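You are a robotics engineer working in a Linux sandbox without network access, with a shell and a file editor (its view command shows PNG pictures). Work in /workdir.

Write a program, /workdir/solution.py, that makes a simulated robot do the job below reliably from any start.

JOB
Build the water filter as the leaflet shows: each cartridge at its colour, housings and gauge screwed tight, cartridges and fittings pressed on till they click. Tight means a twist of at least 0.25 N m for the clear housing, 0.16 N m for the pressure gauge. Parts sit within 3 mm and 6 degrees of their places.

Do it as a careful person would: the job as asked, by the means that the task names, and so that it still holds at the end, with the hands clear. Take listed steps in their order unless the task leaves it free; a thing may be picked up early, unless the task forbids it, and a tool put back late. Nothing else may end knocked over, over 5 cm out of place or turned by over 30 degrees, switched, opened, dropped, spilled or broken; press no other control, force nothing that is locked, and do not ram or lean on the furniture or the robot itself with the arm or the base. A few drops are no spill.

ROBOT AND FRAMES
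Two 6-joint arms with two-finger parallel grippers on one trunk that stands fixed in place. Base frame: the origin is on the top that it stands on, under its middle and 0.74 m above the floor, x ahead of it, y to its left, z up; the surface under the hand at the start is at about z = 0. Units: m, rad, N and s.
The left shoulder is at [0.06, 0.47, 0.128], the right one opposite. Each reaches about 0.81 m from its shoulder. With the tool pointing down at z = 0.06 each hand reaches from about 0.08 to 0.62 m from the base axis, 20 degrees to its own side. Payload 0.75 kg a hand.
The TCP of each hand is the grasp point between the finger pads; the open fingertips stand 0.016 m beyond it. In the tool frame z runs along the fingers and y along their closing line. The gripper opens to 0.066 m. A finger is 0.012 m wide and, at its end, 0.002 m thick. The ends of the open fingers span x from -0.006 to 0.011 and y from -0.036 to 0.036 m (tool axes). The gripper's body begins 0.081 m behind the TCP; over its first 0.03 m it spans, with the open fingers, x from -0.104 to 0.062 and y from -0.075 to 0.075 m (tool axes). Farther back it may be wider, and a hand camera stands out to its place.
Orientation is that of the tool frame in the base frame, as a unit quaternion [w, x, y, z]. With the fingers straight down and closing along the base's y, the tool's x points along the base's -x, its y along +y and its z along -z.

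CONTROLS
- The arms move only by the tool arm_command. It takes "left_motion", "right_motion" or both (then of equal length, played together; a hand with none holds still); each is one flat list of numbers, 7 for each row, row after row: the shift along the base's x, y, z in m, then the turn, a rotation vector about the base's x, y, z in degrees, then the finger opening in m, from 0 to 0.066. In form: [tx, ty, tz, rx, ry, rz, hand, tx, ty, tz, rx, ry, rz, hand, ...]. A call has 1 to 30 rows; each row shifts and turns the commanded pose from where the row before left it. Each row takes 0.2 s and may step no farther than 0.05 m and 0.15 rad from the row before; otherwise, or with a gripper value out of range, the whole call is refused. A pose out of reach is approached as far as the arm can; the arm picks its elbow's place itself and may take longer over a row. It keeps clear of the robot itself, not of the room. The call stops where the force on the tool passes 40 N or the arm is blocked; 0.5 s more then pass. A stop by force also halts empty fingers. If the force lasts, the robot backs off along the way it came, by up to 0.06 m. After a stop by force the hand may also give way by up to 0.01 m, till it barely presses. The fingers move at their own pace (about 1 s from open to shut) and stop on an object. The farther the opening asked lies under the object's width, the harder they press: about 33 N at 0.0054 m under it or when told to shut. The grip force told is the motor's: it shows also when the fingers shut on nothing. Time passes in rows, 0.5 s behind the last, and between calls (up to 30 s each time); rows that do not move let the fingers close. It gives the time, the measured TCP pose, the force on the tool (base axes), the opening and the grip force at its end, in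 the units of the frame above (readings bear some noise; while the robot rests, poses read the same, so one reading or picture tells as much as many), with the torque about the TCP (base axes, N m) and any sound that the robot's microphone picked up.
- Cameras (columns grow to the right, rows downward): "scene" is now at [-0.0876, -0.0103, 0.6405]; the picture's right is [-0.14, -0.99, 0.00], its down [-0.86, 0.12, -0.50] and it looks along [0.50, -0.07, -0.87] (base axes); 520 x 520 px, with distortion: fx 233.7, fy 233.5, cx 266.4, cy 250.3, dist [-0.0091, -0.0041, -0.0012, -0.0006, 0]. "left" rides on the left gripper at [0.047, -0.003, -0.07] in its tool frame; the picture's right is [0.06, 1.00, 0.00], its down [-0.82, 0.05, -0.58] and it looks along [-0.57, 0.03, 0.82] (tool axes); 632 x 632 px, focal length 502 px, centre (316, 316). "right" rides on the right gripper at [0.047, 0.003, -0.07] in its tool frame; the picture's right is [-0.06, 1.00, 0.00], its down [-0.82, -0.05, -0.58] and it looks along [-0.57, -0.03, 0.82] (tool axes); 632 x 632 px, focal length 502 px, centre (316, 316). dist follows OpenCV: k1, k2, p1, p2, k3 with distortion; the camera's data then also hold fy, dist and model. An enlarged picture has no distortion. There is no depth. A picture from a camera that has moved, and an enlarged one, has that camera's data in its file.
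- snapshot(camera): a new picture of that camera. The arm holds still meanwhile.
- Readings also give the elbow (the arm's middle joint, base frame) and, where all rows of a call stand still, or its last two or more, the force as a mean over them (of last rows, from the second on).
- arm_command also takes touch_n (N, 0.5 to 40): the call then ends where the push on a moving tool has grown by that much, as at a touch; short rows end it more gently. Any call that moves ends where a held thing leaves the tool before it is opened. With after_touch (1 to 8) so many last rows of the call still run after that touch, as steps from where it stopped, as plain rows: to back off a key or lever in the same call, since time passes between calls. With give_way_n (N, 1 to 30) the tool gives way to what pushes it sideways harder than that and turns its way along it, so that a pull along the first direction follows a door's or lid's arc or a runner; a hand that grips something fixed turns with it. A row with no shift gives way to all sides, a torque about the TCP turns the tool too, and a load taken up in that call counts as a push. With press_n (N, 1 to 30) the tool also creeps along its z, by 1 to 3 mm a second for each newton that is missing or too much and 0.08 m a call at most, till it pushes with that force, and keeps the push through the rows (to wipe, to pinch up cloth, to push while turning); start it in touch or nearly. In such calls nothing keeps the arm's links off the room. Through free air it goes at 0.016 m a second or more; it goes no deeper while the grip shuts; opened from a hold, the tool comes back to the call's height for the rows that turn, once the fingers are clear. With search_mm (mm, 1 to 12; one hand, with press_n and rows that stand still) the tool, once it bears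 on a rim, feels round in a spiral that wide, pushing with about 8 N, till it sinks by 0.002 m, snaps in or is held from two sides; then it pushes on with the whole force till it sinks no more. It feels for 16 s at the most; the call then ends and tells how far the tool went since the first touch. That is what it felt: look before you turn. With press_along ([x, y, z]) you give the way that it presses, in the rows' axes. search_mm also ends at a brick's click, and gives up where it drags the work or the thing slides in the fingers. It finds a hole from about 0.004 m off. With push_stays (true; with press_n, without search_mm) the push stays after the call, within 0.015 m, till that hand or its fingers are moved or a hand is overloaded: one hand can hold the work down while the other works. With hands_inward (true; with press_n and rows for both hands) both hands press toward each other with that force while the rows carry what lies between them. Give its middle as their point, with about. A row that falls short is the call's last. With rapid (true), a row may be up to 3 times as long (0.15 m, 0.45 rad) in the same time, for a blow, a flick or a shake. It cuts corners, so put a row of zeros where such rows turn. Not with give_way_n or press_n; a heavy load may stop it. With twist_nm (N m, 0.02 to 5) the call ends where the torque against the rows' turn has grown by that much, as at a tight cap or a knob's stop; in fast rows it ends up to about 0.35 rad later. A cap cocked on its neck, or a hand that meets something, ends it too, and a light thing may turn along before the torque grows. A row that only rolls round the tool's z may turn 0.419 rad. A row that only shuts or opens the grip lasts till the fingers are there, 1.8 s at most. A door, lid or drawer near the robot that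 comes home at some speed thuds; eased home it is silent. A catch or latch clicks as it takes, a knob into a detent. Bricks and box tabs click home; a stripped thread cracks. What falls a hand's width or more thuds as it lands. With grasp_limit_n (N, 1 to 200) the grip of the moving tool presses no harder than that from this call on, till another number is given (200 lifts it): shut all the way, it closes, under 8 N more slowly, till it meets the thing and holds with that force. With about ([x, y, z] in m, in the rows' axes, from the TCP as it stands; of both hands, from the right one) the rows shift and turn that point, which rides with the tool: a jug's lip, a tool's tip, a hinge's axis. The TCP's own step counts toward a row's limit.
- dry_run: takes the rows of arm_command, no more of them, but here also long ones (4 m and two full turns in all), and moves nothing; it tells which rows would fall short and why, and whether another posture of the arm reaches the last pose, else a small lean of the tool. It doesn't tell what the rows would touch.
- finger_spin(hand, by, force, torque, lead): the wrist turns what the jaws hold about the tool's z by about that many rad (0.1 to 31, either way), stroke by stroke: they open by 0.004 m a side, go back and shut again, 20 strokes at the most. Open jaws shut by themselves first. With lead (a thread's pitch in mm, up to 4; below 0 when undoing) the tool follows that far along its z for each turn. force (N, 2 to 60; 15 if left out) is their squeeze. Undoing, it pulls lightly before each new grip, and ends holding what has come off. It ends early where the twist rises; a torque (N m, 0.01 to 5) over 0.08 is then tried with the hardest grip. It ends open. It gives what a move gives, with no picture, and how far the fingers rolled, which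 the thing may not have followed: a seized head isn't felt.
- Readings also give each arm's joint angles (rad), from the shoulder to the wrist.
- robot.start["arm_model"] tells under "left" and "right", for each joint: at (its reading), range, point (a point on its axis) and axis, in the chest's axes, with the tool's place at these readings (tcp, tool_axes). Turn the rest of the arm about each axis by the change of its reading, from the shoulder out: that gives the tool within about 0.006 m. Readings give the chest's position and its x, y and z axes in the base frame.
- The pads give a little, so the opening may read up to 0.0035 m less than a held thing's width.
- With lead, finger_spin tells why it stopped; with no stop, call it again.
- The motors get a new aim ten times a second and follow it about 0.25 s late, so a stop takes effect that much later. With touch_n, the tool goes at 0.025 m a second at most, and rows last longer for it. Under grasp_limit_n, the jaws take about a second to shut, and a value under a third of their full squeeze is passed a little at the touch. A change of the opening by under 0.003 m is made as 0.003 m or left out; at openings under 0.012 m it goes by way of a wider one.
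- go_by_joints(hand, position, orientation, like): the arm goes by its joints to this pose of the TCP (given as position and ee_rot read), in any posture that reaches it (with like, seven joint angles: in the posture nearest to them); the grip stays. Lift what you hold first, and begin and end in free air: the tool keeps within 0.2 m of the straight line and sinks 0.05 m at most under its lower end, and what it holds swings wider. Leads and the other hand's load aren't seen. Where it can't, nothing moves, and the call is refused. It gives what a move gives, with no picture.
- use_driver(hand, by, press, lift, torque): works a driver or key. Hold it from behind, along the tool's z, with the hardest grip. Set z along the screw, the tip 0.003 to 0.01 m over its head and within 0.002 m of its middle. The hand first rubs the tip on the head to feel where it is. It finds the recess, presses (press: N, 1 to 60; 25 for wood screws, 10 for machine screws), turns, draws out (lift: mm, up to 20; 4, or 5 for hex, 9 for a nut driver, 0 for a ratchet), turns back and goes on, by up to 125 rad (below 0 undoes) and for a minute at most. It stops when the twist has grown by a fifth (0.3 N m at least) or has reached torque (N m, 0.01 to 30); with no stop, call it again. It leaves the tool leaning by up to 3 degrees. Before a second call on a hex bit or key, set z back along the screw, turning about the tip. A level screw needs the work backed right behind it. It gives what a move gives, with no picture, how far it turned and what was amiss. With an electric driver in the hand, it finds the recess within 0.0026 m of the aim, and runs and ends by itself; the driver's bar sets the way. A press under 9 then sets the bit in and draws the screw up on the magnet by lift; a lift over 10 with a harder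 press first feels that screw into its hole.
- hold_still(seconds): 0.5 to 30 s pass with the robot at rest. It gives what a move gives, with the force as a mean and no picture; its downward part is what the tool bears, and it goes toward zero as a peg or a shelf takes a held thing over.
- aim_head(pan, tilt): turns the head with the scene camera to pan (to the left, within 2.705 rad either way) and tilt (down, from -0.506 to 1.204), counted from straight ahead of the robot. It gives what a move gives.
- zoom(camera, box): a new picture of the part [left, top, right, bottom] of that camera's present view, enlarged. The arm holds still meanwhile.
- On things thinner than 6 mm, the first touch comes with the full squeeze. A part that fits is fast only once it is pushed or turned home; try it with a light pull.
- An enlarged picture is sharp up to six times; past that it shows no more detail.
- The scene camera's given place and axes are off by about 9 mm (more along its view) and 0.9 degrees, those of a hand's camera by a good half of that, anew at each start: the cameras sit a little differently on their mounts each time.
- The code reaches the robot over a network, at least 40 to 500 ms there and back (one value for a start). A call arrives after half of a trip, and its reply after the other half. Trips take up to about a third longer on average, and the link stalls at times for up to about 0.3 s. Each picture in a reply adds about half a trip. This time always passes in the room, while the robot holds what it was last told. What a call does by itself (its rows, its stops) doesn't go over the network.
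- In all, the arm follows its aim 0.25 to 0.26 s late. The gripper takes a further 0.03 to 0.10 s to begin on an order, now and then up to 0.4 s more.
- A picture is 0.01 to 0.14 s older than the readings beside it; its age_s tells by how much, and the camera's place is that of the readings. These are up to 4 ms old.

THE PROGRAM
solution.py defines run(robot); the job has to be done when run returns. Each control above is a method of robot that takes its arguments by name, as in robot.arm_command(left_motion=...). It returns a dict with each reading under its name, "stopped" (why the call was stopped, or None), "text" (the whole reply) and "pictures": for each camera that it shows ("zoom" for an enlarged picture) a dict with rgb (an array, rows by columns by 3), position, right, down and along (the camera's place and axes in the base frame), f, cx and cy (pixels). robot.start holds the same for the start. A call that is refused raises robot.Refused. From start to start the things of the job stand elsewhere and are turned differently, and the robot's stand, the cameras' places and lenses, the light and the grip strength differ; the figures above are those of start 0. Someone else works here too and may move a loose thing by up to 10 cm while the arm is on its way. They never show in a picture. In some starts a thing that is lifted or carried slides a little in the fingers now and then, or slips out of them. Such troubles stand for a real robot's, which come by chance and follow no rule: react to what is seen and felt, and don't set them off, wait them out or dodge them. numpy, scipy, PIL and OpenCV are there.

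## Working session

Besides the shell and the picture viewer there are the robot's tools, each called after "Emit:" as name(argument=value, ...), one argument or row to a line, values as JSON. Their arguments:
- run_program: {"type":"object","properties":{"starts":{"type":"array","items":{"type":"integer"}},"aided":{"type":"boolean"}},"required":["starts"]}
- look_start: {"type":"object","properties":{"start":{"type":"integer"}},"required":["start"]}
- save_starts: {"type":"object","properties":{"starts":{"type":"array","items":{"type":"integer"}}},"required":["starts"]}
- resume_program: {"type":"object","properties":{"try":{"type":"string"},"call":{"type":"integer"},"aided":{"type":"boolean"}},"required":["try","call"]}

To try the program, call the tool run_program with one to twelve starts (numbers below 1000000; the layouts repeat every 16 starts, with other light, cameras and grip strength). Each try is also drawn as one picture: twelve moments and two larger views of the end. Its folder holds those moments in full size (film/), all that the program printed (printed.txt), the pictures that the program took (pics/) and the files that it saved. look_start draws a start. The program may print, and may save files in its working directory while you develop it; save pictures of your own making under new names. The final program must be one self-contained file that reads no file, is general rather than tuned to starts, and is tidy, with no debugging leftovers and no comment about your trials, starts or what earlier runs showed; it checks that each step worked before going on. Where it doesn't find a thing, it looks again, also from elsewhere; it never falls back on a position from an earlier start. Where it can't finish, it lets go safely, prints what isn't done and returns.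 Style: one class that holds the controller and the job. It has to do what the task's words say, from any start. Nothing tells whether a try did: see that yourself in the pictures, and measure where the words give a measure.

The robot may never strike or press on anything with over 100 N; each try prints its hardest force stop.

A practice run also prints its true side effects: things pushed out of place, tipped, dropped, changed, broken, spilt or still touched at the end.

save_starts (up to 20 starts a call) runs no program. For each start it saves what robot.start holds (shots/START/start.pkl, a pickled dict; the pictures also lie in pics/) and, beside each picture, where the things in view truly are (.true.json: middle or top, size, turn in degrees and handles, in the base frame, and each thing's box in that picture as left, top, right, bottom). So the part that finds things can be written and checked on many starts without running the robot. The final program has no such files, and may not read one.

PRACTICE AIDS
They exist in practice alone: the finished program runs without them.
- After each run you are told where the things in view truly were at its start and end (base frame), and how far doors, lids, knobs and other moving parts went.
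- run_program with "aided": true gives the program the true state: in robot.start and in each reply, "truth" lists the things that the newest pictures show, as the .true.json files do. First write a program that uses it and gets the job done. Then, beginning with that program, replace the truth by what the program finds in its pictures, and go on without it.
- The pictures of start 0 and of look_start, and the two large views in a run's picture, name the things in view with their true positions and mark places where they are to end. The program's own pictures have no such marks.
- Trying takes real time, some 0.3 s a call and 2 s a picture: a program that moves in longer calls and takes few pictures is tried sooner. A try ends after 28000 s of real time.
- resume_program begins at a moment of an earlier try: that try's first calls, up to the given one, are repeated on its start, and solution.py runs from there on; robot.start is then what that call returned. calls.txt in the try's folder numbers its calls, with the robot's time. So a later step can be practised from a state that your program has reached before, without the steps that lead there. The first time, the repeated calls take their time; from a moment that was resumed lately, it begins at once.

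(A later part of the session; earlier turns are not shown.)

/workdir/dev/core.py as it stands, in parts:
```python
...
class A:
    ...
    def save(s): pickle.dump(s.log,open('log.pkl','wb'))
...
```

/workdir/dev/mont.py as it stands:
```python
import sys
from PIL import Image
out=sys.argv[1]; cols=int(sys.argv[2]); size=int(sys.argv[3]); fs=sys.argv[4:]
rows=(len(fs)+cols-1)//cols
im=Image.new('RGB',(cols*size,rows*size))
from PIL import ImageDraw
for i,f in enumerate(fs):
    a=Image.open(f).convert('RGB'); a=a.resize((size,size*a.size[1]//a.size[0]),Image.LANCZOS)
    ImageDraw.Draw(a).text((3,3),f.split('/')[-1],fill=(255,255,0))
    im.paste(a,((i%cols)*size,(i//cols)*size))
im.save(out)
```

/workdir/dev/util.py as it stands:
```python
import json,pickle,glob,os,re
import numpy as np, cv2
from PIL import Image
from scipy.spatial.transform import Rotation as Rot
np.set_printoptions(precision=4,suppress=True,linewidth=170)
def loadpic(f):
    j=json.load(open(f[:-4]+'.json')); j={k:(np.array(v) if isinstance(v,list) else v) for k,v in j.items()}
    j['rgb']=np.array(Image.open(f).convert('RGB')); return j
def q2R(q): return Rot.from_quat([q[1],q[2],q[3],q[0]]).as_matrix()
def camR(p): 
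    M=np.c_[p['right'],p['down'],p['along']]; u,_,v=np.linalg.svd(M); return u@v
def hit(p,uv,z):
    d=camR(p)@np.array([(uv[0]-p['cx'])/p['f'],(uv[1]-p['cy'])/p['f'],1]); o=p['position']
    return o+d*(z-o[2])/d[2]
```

Emit:
run_program(
  starts=[16,17,18,19,20,21,22,23],
  aided=true,
)

```text
start 16: the program crashed; ended at 9 s after 12 calls; force stops 0; side effects: none; picture: runs/016_start16/film.png
truly, at the start (base frame, m): red seal ring middle [0.487, 0.001, 0.015], turned -79.0 degrees; red seal ring middle [0.5, -0.07, 0.015], turned -79.0 degrees; red seal ring middle [0.514, -0.141, 0.015], turned -79.0 degrees; white cartridge middle [0.298, 0.215, 0.044], turned 166.0 degrees; clear housing middle [0.238, -0.279, 0.064], turned -127.0 degrees; black cartridge middle [0.246, 0.097, 0.044], turned -93.0 degrees; clear housing middle [0.384, -0.32, 0.064], turned -69.0 degrees; green cartridge middle [0.456, 0.182, 0.044], turned 101.0 degrees; clear housing middle [0.516, -0.246, 0.064], turned 97.0 degrees; inlet elbow middle [0.174, 0.29, 0.018], turned 120.0 degrees; blue knob middle [0.492, -0.336, 0.014], turned -11.0 degrees; swan neck spout middle [0.293, -0.445, 0.07], turned 174.0 degrees; yellow month wheel middle [0.174, 0.22, 0.007], turned -121.0 degrees; pressure gauge middle [0.354, 0.334, 0.017], turned -21.0 degrees; filter base middle [0.365, -0.05, 0.035], turned -90.0 degrees; ring rest middle [0.5, -0.07, 0.006], turned -79.0 degrees
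truly, at the end (base frame, m): red seal ring middle [0.487, 0.001, 0.015], turned -79.0 degrees; red seal ring middle [0.5, -0.07, 0.015], turned -79.0 degrees; red seal ring middle [0.514, -0.141, 0.015], turned -79.0 degrees; white cartridge middle [0.298, 0.215, 0.044], turned 166.0 degrees; clear housing middle [0.238, -0.279, 0.064], turned -127.0 degrees; black cartridge middle [0.246, 0.097, 0.044], turned -93.0 degrees; clear housing middle [0.384, -0.32, 0.064], turned -69.0 degrees; green cartridge middle [0.456, 0.182, 0.044], turned 101.0 degrees; clear housing middle [0.516, -0.246, 0.064], turned 97.0 degrees; inlet elbow middle [0.174, 0.29, 0.018], turned 120.0 degrees; blue knob middle [0.492, -0.336, 0.014], turned -11.0 degrees; swan neck spout middle [0.293, -0.445, 0.07], turned 174.0 degrees; yellow month wheel middle [0.174, 0.22, 0.007], turned -121.0 degrees; pressure gauge middle [0.354, 0.334, 0.017], turned -21.0 degrees; foot gasket middle [0.265, -0.61, 0.014], turned -90.0 degrees; slip ring middle [0.265, -0.68, 0.016], turned -90.0 degrees
83.41515119211294 449.7180948805127 143.26468974799337 342.482280383261
Traceback (most recent call last):
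  File "solution.py", line 119, in run
    c=np.array(B[0]['centre']);c[2]=.04
               ~^^^
IndexError: list index out of range

start 17: the program crashed; ended at 9 s after 12 calls; force stops 0; side effects: none; picture: runs/016_start17/film.png
truly, at the start (base frame, m): red seal ring middle [0.475, 0.054, 0.015], turned -75.0 degrees; red seal ring middle [0.494, -0.015, 0.015], turned -75.0 degrees; red seal ring middle [0.513, -0.085, 0.015], turned -75.0 degrees; white cartridge middle [0.212, 0.302, 0.044], turned 68.0 degrees; clear housing middle [0.225, -0.388, 0.064], turned -47.0 degrees; black cartridge middle [0.164, 0.109, 0.044], turned -165.0 degrees; clear housing middle [0.237, -0.268, 0.064], turned -133.0 degrees; green cartridge middle [0.385, 0.249, 0.044], turned 101.0 degrees; clear housing middle [0.454, -0.22, 0.064], turned 11.0 degrees; inlet elbow middle [0.085, 0.193, 0.018], turned 46.0 degrees; blue knob middle [0.126, -0.218, 0.014], turned 171.0 degrees; swan neck spout middle [0.452, -0.369, 0.07], turned 27.0 degrees; yellow month wheel middle [0.325, 0.267, 0.007], turned 88.0 degrees; pressure gauge middle [0.367, 0.37, 0.017], turned 90.0 degrees; scrap tray middle [0.405, -0.64, 0.011], turned -90.0 degrees; valve cartridge middle [0.305, -0.67, 0.03], turned -90.0 degrees
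truly, at the end (base frame, m): red seal ring middle [0.475, 0.054, 0.015], turned -75.0 degrees; red seal ring middle [0.494, -0.015, 0.015], turned -75.0 degrees; red seal ring middle [0.513, -0.085, 0.015], turned -75.0 degrees; white cartridge middle [0.212, 0.302, 0.044], turned 68.0 degrees; clear housing middle [0.225, -0.388, 0.064], turned -47.0 degrees; black cartridge middle [0.164, 0.109, 0.044], turned -165.0 degrees; clear housing middle [0.237, -0.268, 0.064], turned -133.0 degrees; green cartridge middle [0.385, 0.249, 0.044], turned 101.0 degrees; clear housing middle [0.454, -0.22, 0.064], turned 11.0 degrees; inlet elbow middle [0.085, 0.193, 0.018], turned 46.0 degrees; blue knob middle [0.126, -0.218, 0.014], turned 171.0 degrees; swan neck spout middle [0.452, -0.369, 0.07], turned 27.0 degrees; yellow month wheel middle [0.325, 0.267, 0.007], turned 88.0 degrees; pressure gauge middle [0.367, 0.37, 0.017], turned 90.0 degrees; foot gasket middle [0.215, -0.56, 0.014], turned -90.0 degrees; foot flange middle [0.305, -0.58, 0.006], turned -90.0 degrees
87.88431567527371 444.7382945264743 146.2718414389022 340.3321635580086
Traceback (most recent call last):
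  File "solution.py", line 119, in run
    c=np.array(B[0]['centre']);c[2]=.04
               ~^^^
IndexError: list index out of range

start 18: the program crashed; ended at 10 s after 12 calls; force stops 0; side effects: none; picture: runs/016_start18/film.png
truly, at the start (base frame, m): red seal ring middle [0.449, -0.014, 0.015], turned -78.0 degrees; red seal ring middle [0.464, -0.084, 0.015], turned -78.0 degrees; red seal ring middle [0.479, -0.155, 0.015], turned -78.0 degrees; white cartridge middle [0.213, 0.296, 0.044], turned 139.0 degrees; clear housing middle [0.116, -0.274, 0.064], turned 18.0 degrees; black cartridge middle [0.095, 0.18, 0.044], turned -46.0 degrees; clear housing middle [0.295, -0.295, 0.064], turned -19.0 degrees; green cartridge middle [0.31, 0.26, 0.044], turned -154.0 degrees; clear housing middle [0.438, -0.252, 0.064], turned 136.0 degrees; inlet elbow middle [0.394, 0.263, 0.018], turned 179.0 degrees; blue knob middle [0.375, -0.394, 0.014], turned 100.0 degrees; swan neck spout middle [0.085, -0.098, 0.07], turned 148.0 degrees; yellow month wheel middle [0.132, 0.044, 0.007], turned 42.0 degrees; pressure gauge middle [0.422, 0.429, 0.017], turned -165.0 degrees; filter base middle [0.315, 0.0, 0.035], turned -90.0 degrees; ring rest middle [0.464, -0.084, 0.006], turned -78.0 degrees
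truly, at the end (base frame, m): red seal ring middle [0.449, -0.014, 0.015], turned -78.0 degrees; red seal ring middle [0.464, -0.084, 0.015], turned -78.0 degrees; red seal ring middle [0.479, -0.155, 0.015], turned -78.0 degrees; white cartridge middle [0.213, 0.296, 0.044], turned 139.0 degrees; clear housing middle [0.116, -0.274, 0.064], turned 18.0 degrees; black cartridge middle [0.095, 0.18, 0.044], turned -46.0 degrees; clear housing middle [0.295, -0.295, 0.064], turned -19.0 degrees; green cartridge middle [0.31, 0.26, 0.044], turned -154.0 degrees; clear housing middle [0.438, -0.252, 0.064], turned 136.0 degrees; inlet elbow middle [0.394, 0.263, 0.018], turned 179.0 degrees; blue knob middle [0.375, -0.394, 0.014], turned 100.0 degrees; swan neck spout middle [0.085, -0.098, 0.07], turned 148.0 degrees; yellow month wheel middle [0.132, 0.044, 0.007], turned 42.0 degrees; pressure gauge middle [0.422, 0.429, 0.017], turned -165.0 degrees; foot gasket middle [0.215, -0.56, 0.014], turned -90.0 degrees; foot flange middle [0.305, -0.58, 0.006], turned -90.0 degrees
88.52197009944041 443.90798953226147 146.53517536910005 339.8177226371539
Traceback (most recent call last):
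  File "solution.py", line 119, in run
    c=np.array(B[0]['centre']);c[2]=.04
               ~^^^
IndexError: list index out of range

start 19: the program crashed; ended at 8 s after 12 calls; force stops 0; side effects: none; picture: runs/016_start19/film.png
truly, at the start (base frame, m): red seal ring middle [0.481, 0.057, 0.015], turned -75.0 degrees; red seal ring middle [0.5, -0.013, 0.015], turned -75.0 degrees; red seal ring middle [0.519, -0.082, 0.015], turned -75.0 degrees; white cartridge middle [0.353, 0.248, 0.044], turned -25.0 degrees; clear housing middle [0.223, -0.364, 0.064], turned 161.0 degrees; black cartridge middle [0.19, 0.16, 0.044], turned -118.0 degrees; clear housing middle [0.256, -0.252, 0.064], turned -148.0 degrees; green cartridge middle [0.435, 0.226, 0.044], turned -99.0 degrees; clear housing middle [0.501, -0.202, 0.064], turned -30.0 degrees; inlet elbow middle [0.247, 0.423, 0.018], turned 104.0 degrees; blue knob middle [0.118, 0.036, 0.014], turned 105.0 degrees; swan neck spout middle [0.112, -0.166, 0.07], turned 138.0 degrees; yellow month wheel middle [0.177, 0.234, 0.007], turned 157.0 degrees; pressure gauge middle [0.283, 0.326, 0.017], turned 55.0 degrees; foot flange middle [0.305, -0.58, 0.006], turned -90.0 degrees; scrap tray middle [0.405, -0.64, 0.011], turned -90.0 degrees
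truly, at the end (base frame, m): red seal ring middle [0.481, 0.057, 0.015], turned -75.0 degrees; red seal ring middle [0.5, -0.013, 0.015], turned -75.0 degrees; red seal ring middle [0.519, -0.082, 0.015], turned -75.0 degrees; white cartridge middle [0.353, 0.248, 0.044], turned -25.0 degrees; clear housing middle [0.223, -0.364, 0.064], turned 161.0 degrees; black cartridge middle [0.19, 0.16, 0.044], turned -118.0 degrees; clear housing middle [0.256, -0.252, 0.064], turned -148.0 degrees; green cartridge middle [0.435, 0.226, 0.044], turned -99.0 degrees; clear housing middle [0.501, -0.202, 0.064], turned -30.0 degrees; inlet elbow middle [0.247, 0.423, 0.018], turned 104.0 degrees; blue knob middle [0.118, 0.036, 0.014], turned 105.0 degrees; swan neck spout middle [0.112, -0.166, 0.07], turned 138.0 degrees; yellow month wheel middle [0.177, 0.234, 0.007], turned 157.0 degrees; pressure gauge middle [0.283, 0.326, 0.017], turned 55.0 degrees; foot gasket middle [0.215, -0.56, 0.014], turned -90.0 degrees; foot flange middle [0.305, -0.58, 0.006], turned -90.0 degrees
66.22095346270123 466.0165204688468 133.20632505342235 350.6585542782767
Traceback (most recent call last):
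  File "solution.py", line 119, in run
    c=np.array(B[0]['centre']);c[2]=.04
               ~^^^
IndexError: list index out of range

start 20: the program crashed; ended at 12 s after 12 calls; force stops 0; side effects: none; picture: runs/016_start20/film.png
truly, at the start (base frame, m): red seal ring middle [0.54, -0.013, 0.015], turned -93.0 degrees; red seal ring middle [0.536, -0.085, 0.015], turned -93.0 degrees; red seal ring middle [0.531, -0.157, 0.015], turned -93.0 degrees; white cartridge middle [0.332, 0.273, 0.044], turned -148.0 degrees; clear housing middle [0.207, -0.241, 0.064], turned -25.0 degrees; black cartridge middle [0.256, 0.207, 0.044], turned -44.0 degrees; clear housing middle [0.26, -0.343, 0.064], turned -61.0 degrees; green cartridge middle [0.445, 0.196, 0.044], turned 124.0 degrees; clear housing middle [0.498, -0.248, 0.064], turned -87.0 degrees; inlet elbow middle [0.207, 0.397, 0.018], turned -48.0 degrees; blue knob middle [0.425, -0.465, 0.014], turned -32.0 degrees; swan neck spout middle [0.393, -0.311, 0.07], turned 117.0 degrees; yellow month wheel middle [0.185, 0.296, 0.007], turned -155.0 degrees; pressure gauge middle [0.48, 0.384, 0.017], turned -107.0 degrees; foot flange middle [0.355, -0.63, 0.006], turned -90.0 degrees; valve cartridge middle [0.355, -0.72, 0.03], turned -90.0 degrees
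truly, at the end (base frame, m): red seal ring middle [0.54, -0.013, 0.015], turned -93.0 degrees; red seal ring middle [0.536, -0.085, 0.015], turned -93.0 degrees; red seal ring middle [0.531, -0.157, 0.015], turned -93.0 degrees; white cartridge middle [0.332, 0.273, 0.044], turned -148.0 degrees; clear housing middle [0.207, -0.241, 0.064], turned -25.0 degrees; black cartridge middle [0.256, 0.207, 0.044], turned -44.0 degrees; clear housing middle [0.26, -0.343, 0.064], turned -61.0 degrees; green cartridge middle [0.445, 0.196, 0.044], turned 124.0 degrees; clear housing middle [0.498, -0.248, 0.064], turned -87.0 degrees; inlet elbow middle [0.207, 0.397, 0.018], turned -48.0 degrees; blue knob middle [0.425, -0.465, 0.014], turned -32.0 degrees; swan neck spout middle [0.393, -0.311, 0.07], turned 117.0 degrees; yellow month wheel middle [0.185, 0.296, 0.007], turned -155.0 degrees; pressure gauge middle [0.48, 0.384, 0.017], turned -107.0 degrees; foot gasket middle [0.265, -0.61, 0.014], turned -90.0 degrees; slip ring middle [0.265, -0.68, 0.016], turned -90.0 degrees
70.60745543219065 461.9779099865578 135.92809865457602 348.77247369915096
Traceback (most recent call last):
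  File "solution.py", line 119, in run
    c=np.array(B[0]['centre']);c[2]=.04
               ~^^^
IndexError: list index out of range

start 21: the program crashed; ended at 14 s after 12 calls; force stops 0; side effects: none; picture: runs/016_start21/film.png
truly, at the start (base frame, m): red seal ring middle [0.491, -0.039, 0.015], turned -97.0 degrees; red seal ring middle [0.482, -0.11, 0.015], turned -97.0 degrees; red seal ring middle [0.474, -0.182, 0.015], turned -97.0 degrees; white cartridge middle [0.282, 0.247, 0.044], turned -64.0 degrees; clear housing middle [0.168, -0.224, 0.064], turned 137.0 degrees; black cartridge middle [0.148, 0.065, 0.044], turned 117.0 degrees; clear housing middle [0.145, -0.328, 0.064], turned -67.0 degrees; green cartridge middle [0.388, 0.203, 0.044], turned -13.0 degrees; clear housing middle [0.296, -0.302, 0.064], turned 119.0 degrees; inlet elbow middle [0.285, 0.336, 0.018], turned 44.0 degrees; blue knob middle [0.348, -0.445, 0.014], turned 109.0 degrees; swan neck spout middle [0.55, -0.307, 0.07], turned -6.0 degrees; yellow month wheel middle [0.165, 0.281, 0.007], turned -91.0 degrees; pressure gauge middle [0.425, 0.392, 0.017], turned -137.0 degrees; filter base middle [0.315, -0.05, 0.035], turned -90.0 degrees; ring rest middle [0.482, -0.11, 0.006], turned -97.0 degrees
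truly, at the end (base frame, m): red seal ring middle [0.491, -0.039, 0.015], turned -97.0 degrees; red seal ring middle [0.482, -0.11, 0.015], turned -97.0 degrees; red seal ring middle [0.474, -0.182, 0.015], turned -97.0 degrees; white cartridge middle [0.282, 0.247, 0.044], turned -64.0 degrees; clear housing middle [0.168, -0.224, 0.064], turned 137.0 degrees; black cartridge middle [0.148, 0.065, 0.044], turned 117.0 degrees; clear housing middle [0.145, -0.328, 0.064], turned -67.0 degrees; green cartridge middle [0.388, 0.203, 0.044], turned -13.0 degrees; clear housing middle [0.296, -0.302, 0.064], turned 119.0 degrees; inlet elbow middle [0.285, 0.336, 0.018], turned 44.0 degrees; blue knob middle [0.348, -0.445, 0.014], turned 109.0 degrees; swan neck spout middle [0.55, -0.307, 0.07], turned -6.0 degrees; yellow month wheel middle [0.165, 0.281, 0.007], turned -91.0 degrees; pressure gauge middle [0.425, 0.392, 0.017], turned -137.0 degrees; foot gasket middle [0.215, -0.61, 0.014], turned -90.0 degrees; foot flange middle [0.305, -0.63, 0.006], turned -90.0 degrees
49.69823107747462 482.6270026992341 124.17539691131348 359.60309291661474
Traceback (most recent call last):
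  File "solution.py", line 119, in run
    c=np.array(B[0]['centre']);c[2]=.04
               ~^^^
IndexError: list index out of range

start 22: the program crashed; ended at 9 s after 12 calls; force stops 0; side effects: none; picture: runs/016_start22/film.png
truly, at the start (base frame, m): red seal ring middle [0.431, 0.017, 0.015], turned -105.0 degrees; red seal ring middle [0.412, -0.053, 0.015], turned -105.0 degrees; red seal ring middle [0.394, -0.123, 0.015], turned -105.0 degrees; white cartridge middle [0.299, 0.266, 0.044], turned -119.0 degrees; clear housing middle [0.039, -0.102, 0.064], turned -45.0 degrees; black cartridge middle [0.089, 0.335, 0.044], turned 94.0 degrees; clear housing middle [0.176, -0.282, 0.064], turned -113.0 degrees; green cartridge middle [0.393, 0.15, 0.044], turned -103.0 degrees; clear housing middle [0.371, -0.254, 0.064], turned 32.0 degrees; inlet elbow middle [0.087, 0.207, 0.018], turned 96.0 degrees; blue knob middle [0.212, -0.464, 0.014], turned -13.0 degrees; swan neck spout middle [0.485, -0.295, 0.07], turned -150.0 degrees; yellow month wheel middle [0.185, 0.424, 0.007], turned -115.0 degrees; pressure gauge middle [0.314, 0.341, 0.017], turned -64.0 degrees; filter base middle [0.265, 0.0, 0.035], turned -90.0 degrees; ring rest middle [0.412, -0.053, 0.006], turned -105.0 degrees
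truly, at the end (base frame, m): red seal ring middle [0.431, 0.017, 0.015], turned -105.0 degrees; red seal ring middle [0.412, -0.053, 0.015], turned -105.0 degrees; red seal ring middle [0.394, -0.123, 0.015], turned -105.0 degrees; white cartridge middle [0.299, 0.266, 0.044], turned -119.0 degrees; clear housing middle [0.039, -0.102, 0.064], turned -45.0 degrees; black cartridge middle [0.089, 0.335, 0.044], turned 94.0 degrees; clear housing middle [0.176, -0.282, 0.064], turned -113.0 degrees; green cartridge middle [0.393, 0.15, 0.044], turned -103.0 degrees; clear housing middle [0.371, -0.254, 0.064], turned 32.0 degrees; inlet elbow middle [0.087, 0.207, 0.018], turned 96.0 degrees; blue knob middle [0.212, -0.464, 0.014], turned -13.0 degrees; swan neck spout middle [0.485, -0.295, 0.07], turned -150.0 degrees; yellow month wheel middle [0.185, 0.424, 0.007], turned -115.0 degrees; pressure gauge middle [0.314, 0.341, 0.017], turned -64.0 degrees; foot gasket middle [0.165, -0.56, 0.014], turned -90.0 degrees; foot flange middle [0.255, -0.58, 0.006], turned -90.0 degrees
69.51438349443075 463.57374997366094 135.35800862934923 349.6559573258712
Traceback (most recent call last):
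  File "solution.py", line 119, in run
    c=np.array(B[0]['centre']);c[2]=.04
               ~^^^
IndexError: list index out of range

start 23: the program crashed; ended at 9 s after 12 calls; force stops 0; side effects: none; picture: runs/016_start23/film.png
truly, at the start (base frame, m): red seal ring middle [0.482, 0.043, 0.015], turned -90.0 degrees; red seal ring middle [0.482, -0.029, 0.015], turned -90.0 degrees; red seal ring middle [0.482, -0.101, 0.015], turned -90.0 degrees; white cartridge middle [0.386, 0.256, 0.044], turned 96.0 degrees; clear housing middle [0.067, -0.17, 0.064], turned -167.0 degrees; black cartridge middle [0.194, 0.232, 0.044], turned 80.0 degrees; clear housing middle [0.282, -0.254, 0.064], turned -178.0 degrees; green cartridge middle [0.447, 0.228, 0.044], turned -76.0 degrees; clear housing middle [0.571, -0.271, 0.064], turned 163.0 degrees; inlet elbow middle [0.196, -0.065, 0.018], turned -77.0 degrees; blue knob middle [0.276, -0.377, 0.014], turned -57.0 degrees; swan neck spout middle [0.18, -0.258, 0.07], turned 66.0 degrees; yellow month wheel middle [0.31, 0.304, 0.007], turned 106.0 degrees; pressure gauge middle [0.452, 0.368, 0.017], turned -48.0 degrees; filter base middle [0.365, 0.0, 0.035], turned -90.0 degrees; ring rest middle [0.482, -0.029, 0.006], turned -90.0 degrees
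truly, at the end (base frame, m): red seal ring middle [0.482, 0.043, 0.015], turned -90.0 degrees; red seal ring middle [0.482, -0.029, 0.015], turned -90.0 degrees; red seal ring middle [0.482, -0.101, 0.015], turned -90.0 degrees; white cartridge middle [0.386, 0.256, 0.044], turned 96.0 degrees; clear housing middle [0.067, -0.17, 0.064], turned -167.0 degrees; black cartridge middle [0.194, 0.232, 0.044], turned 80.0 degrees; clear housing middle [0.282, -0.254, 0.064], turned -178.0 degrees; green cartridge middle [0.447, 0.228, 0.044], turned -76.0 degrees; clear housing middle [0.571, -0.271, 0.064], turned 163.0 degrees; inlet elbow middle [0.196, -0.065, 0.018], turned -77.0 degrees; blue knob middle [0.276, -0.377, 0.014], turned -57.0 degrees; swan neck spout middle [0.18, -0.258, 0.07], turned 66.0 degrees; yellow month wheel middle [0.31, 0.304, 0.007], turned 106.0 degrees; pressure gauge middle [0.452, 0.368, 0.017], turned -48.0 degrees; foot gasket middle [0.265, -0.56, 0.014], turned -90.0 degrees; slip ring middle [0.265, -0.63, 0.016], turned -90.0 degrees
46.799673309488185 486.5836777373864 122.41879801773929 361.56504535637123
Traceback (most recent call last):
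  File "solution.py", line 119, in run
    c=np.array(B[0]['centre']);c[2]=.04
               ~^^^
IndexError: list index out of range
```

```bash
cd /workdir; ls runs/016_start22/pics | head -30; cat runs/016_start22/pics/*2_*zoom*.json | head -c 600; P=runs/016_start22/pics; python3 dev/mont.py dev/a.png 3 520 $(ls $P/*zoom*.png | head -2) $(ls $P/*zoom*.png | sed -n 5p) $(ls runs/016_start21/pics/*zoom*.png | head -2) $(ls runs/016_start21/pics/*zoom*.png | sed -n 7p)
```

```text
000_left.json
000_left.png
000_right.json
000_right.png
000_scene.json
000_scene.png
005_scene.json
005_scene.png
006_zoom.json
006_zoom.png
007_zoom.json
007_zoom.png
008_zoom.json
008_zoom.png
009_zoom.json
009_zoom.png
010_zoom.json
010_zoom.png
011_zoom.json
011_zoom.png
012_zoom.json
012_zoom.png
013_zoom.json
013_zoom.png
{"position": [-0.0873, 0.0, 0.6402], "right": [0.0008, -1.0, 0.0], "down": [-0.868, -0.0007, -0.4966], "along": [0.4966, 0.0004, -0.868], "f": 955.7, "cx": -256.3, "cy": 452.9, "age_s": 0.024}
```

View /workdir/dev/a.png

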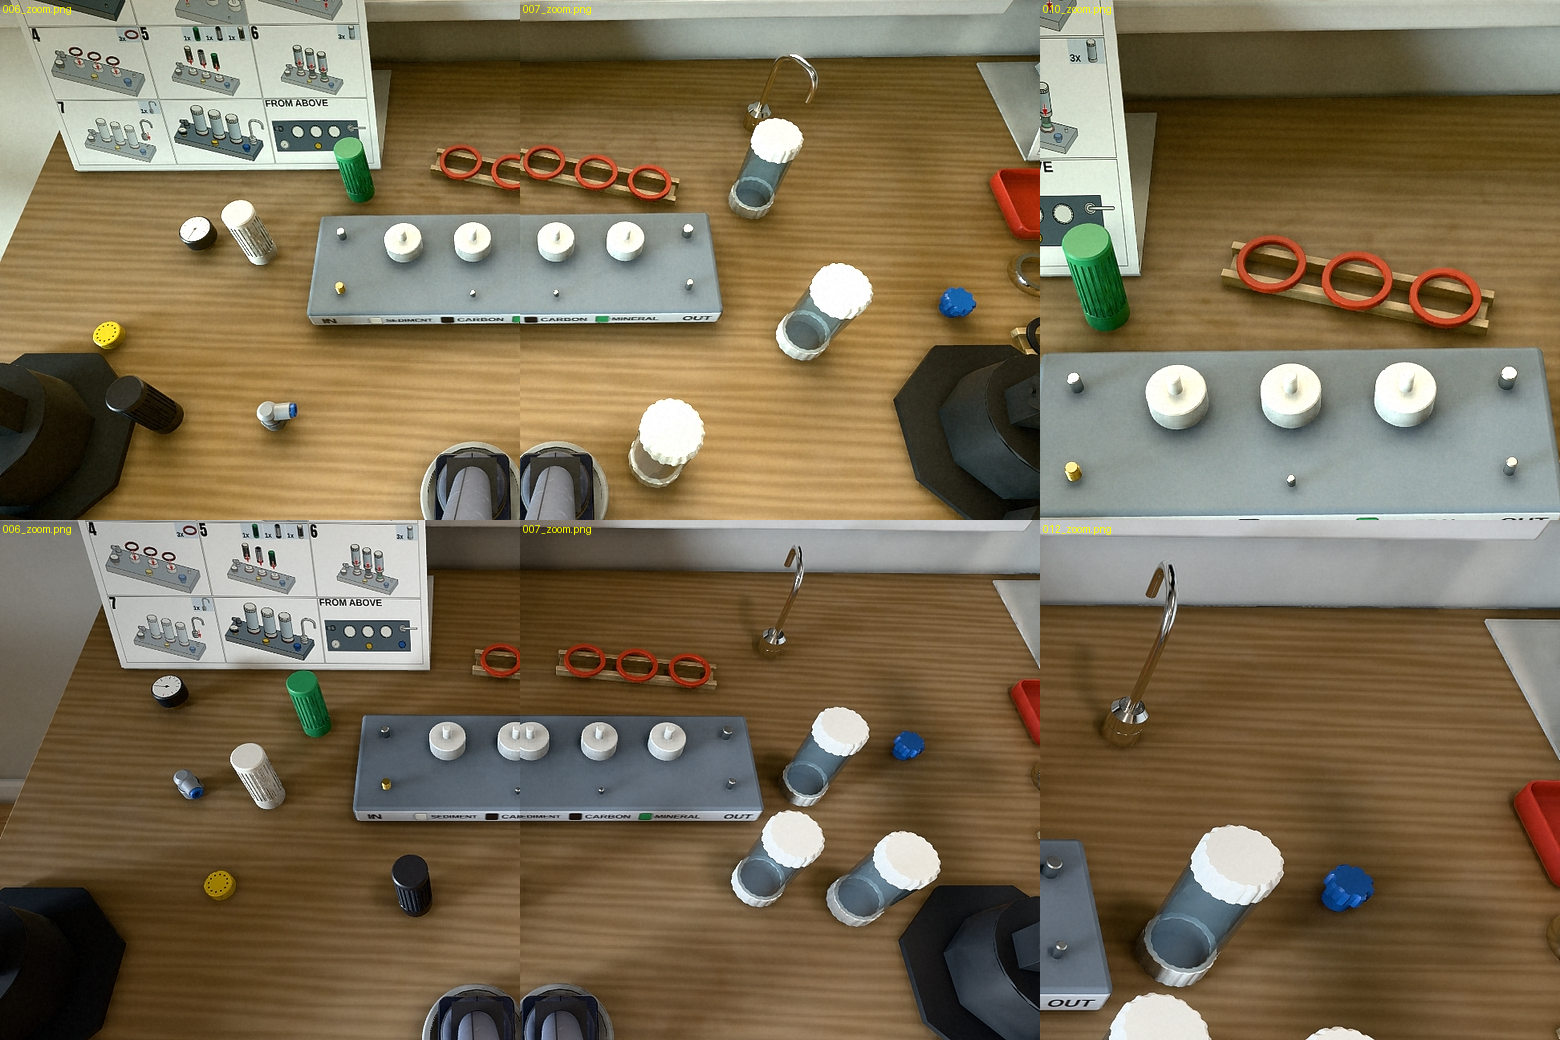

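```bash
mkdir -p /workdir/src; cd /workdir/dev; cat > col.py <<'E'
from util import *
def ramp(v,a,b): return np.clip((v-a)/(b-a),0,1)
def tints(rgb):
    im=cv2.GaussianBlur(rgb.astype('f4'),(0,0),1)+6
    r,g,b=im[::4,::4].reshape(-1,3).T
    w=(r>1.05*g)&(r<1.8*g)&(g>1.2*b)&(g<2.8*b)&(g>30)
    wood=np.median(im[::4,::4].reshape(-1,3)[w],0)
    return im/wood*[1.35,1,.6],wood,w.mean()
if __name__=='__main__':
  ims=[]
  for s in range(16,24):
    for f in sorted(glob.glob(f'../runs/016_start{s}/pics/*zoom.png'))[:2]:
        p=loadpic(f);n,wood,fr=tints(p['rgb']);print(s,wood,(wood/wood[1]).round(2),round(fr,2))
        ims.append(np.clip(n*110,0,255).astype('u1'))
  Image.fromarray(np.vstack([np.hstack(ims[i:i+4]) for i in range(0,16,4)])).resize((1600,1600)).save('a.png')
E
python3 col.py
```

```text
16 [141.9315  96.6392  50.154 ] [1.47 1.   0.52] 0.6
16 [141.8582  91.5203  40.2711] [1.55 1.   0.44] 0.69
17 [108.5948  85.608   52.848 ] [1.27 1.   0.62] 0.55
17 [110.5422  87.3227  55.9492] [1.27 1.   0.64] 0.66
18 [116.6906  89.3917  55.5501] [1.31 1.   0.62] 0.52
18 [107.511   82.1767  50.7577] [1.31 1.   0.62] 0.63
19 [121.2667  99.5393  64.7119] [1.22 1.   0.65] 0.59
19 [119.3222  99.436   68.6677] [1.2  1.   0.69] 0.67
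20 [145.2121 111.2006  67.9755] [1.31 1.   0.61] 0.55
20 [131.7409  97.3679  53.5808] [1.35 1.   0.55] 0.7
21 [102.2676  79.0568  47.8747] [1.29 1.   0.61] 0.55
21 [116.099   89.8172  57.6146] [1.29 1.   0.64] 0.64
22 [159.4152 130.444   81.197 ] [1.22 1.   0.62] 0.53
22 [147.8611 118.1652  68.8642] [1.25 1.   0.58] 0.65
23 [154.5536 117.1814  74.63  ] [1.32 1.   0.64] 0.63
23 [147.5135 110.87    67.8583] [1.33 1.   0.61] 0.72
```

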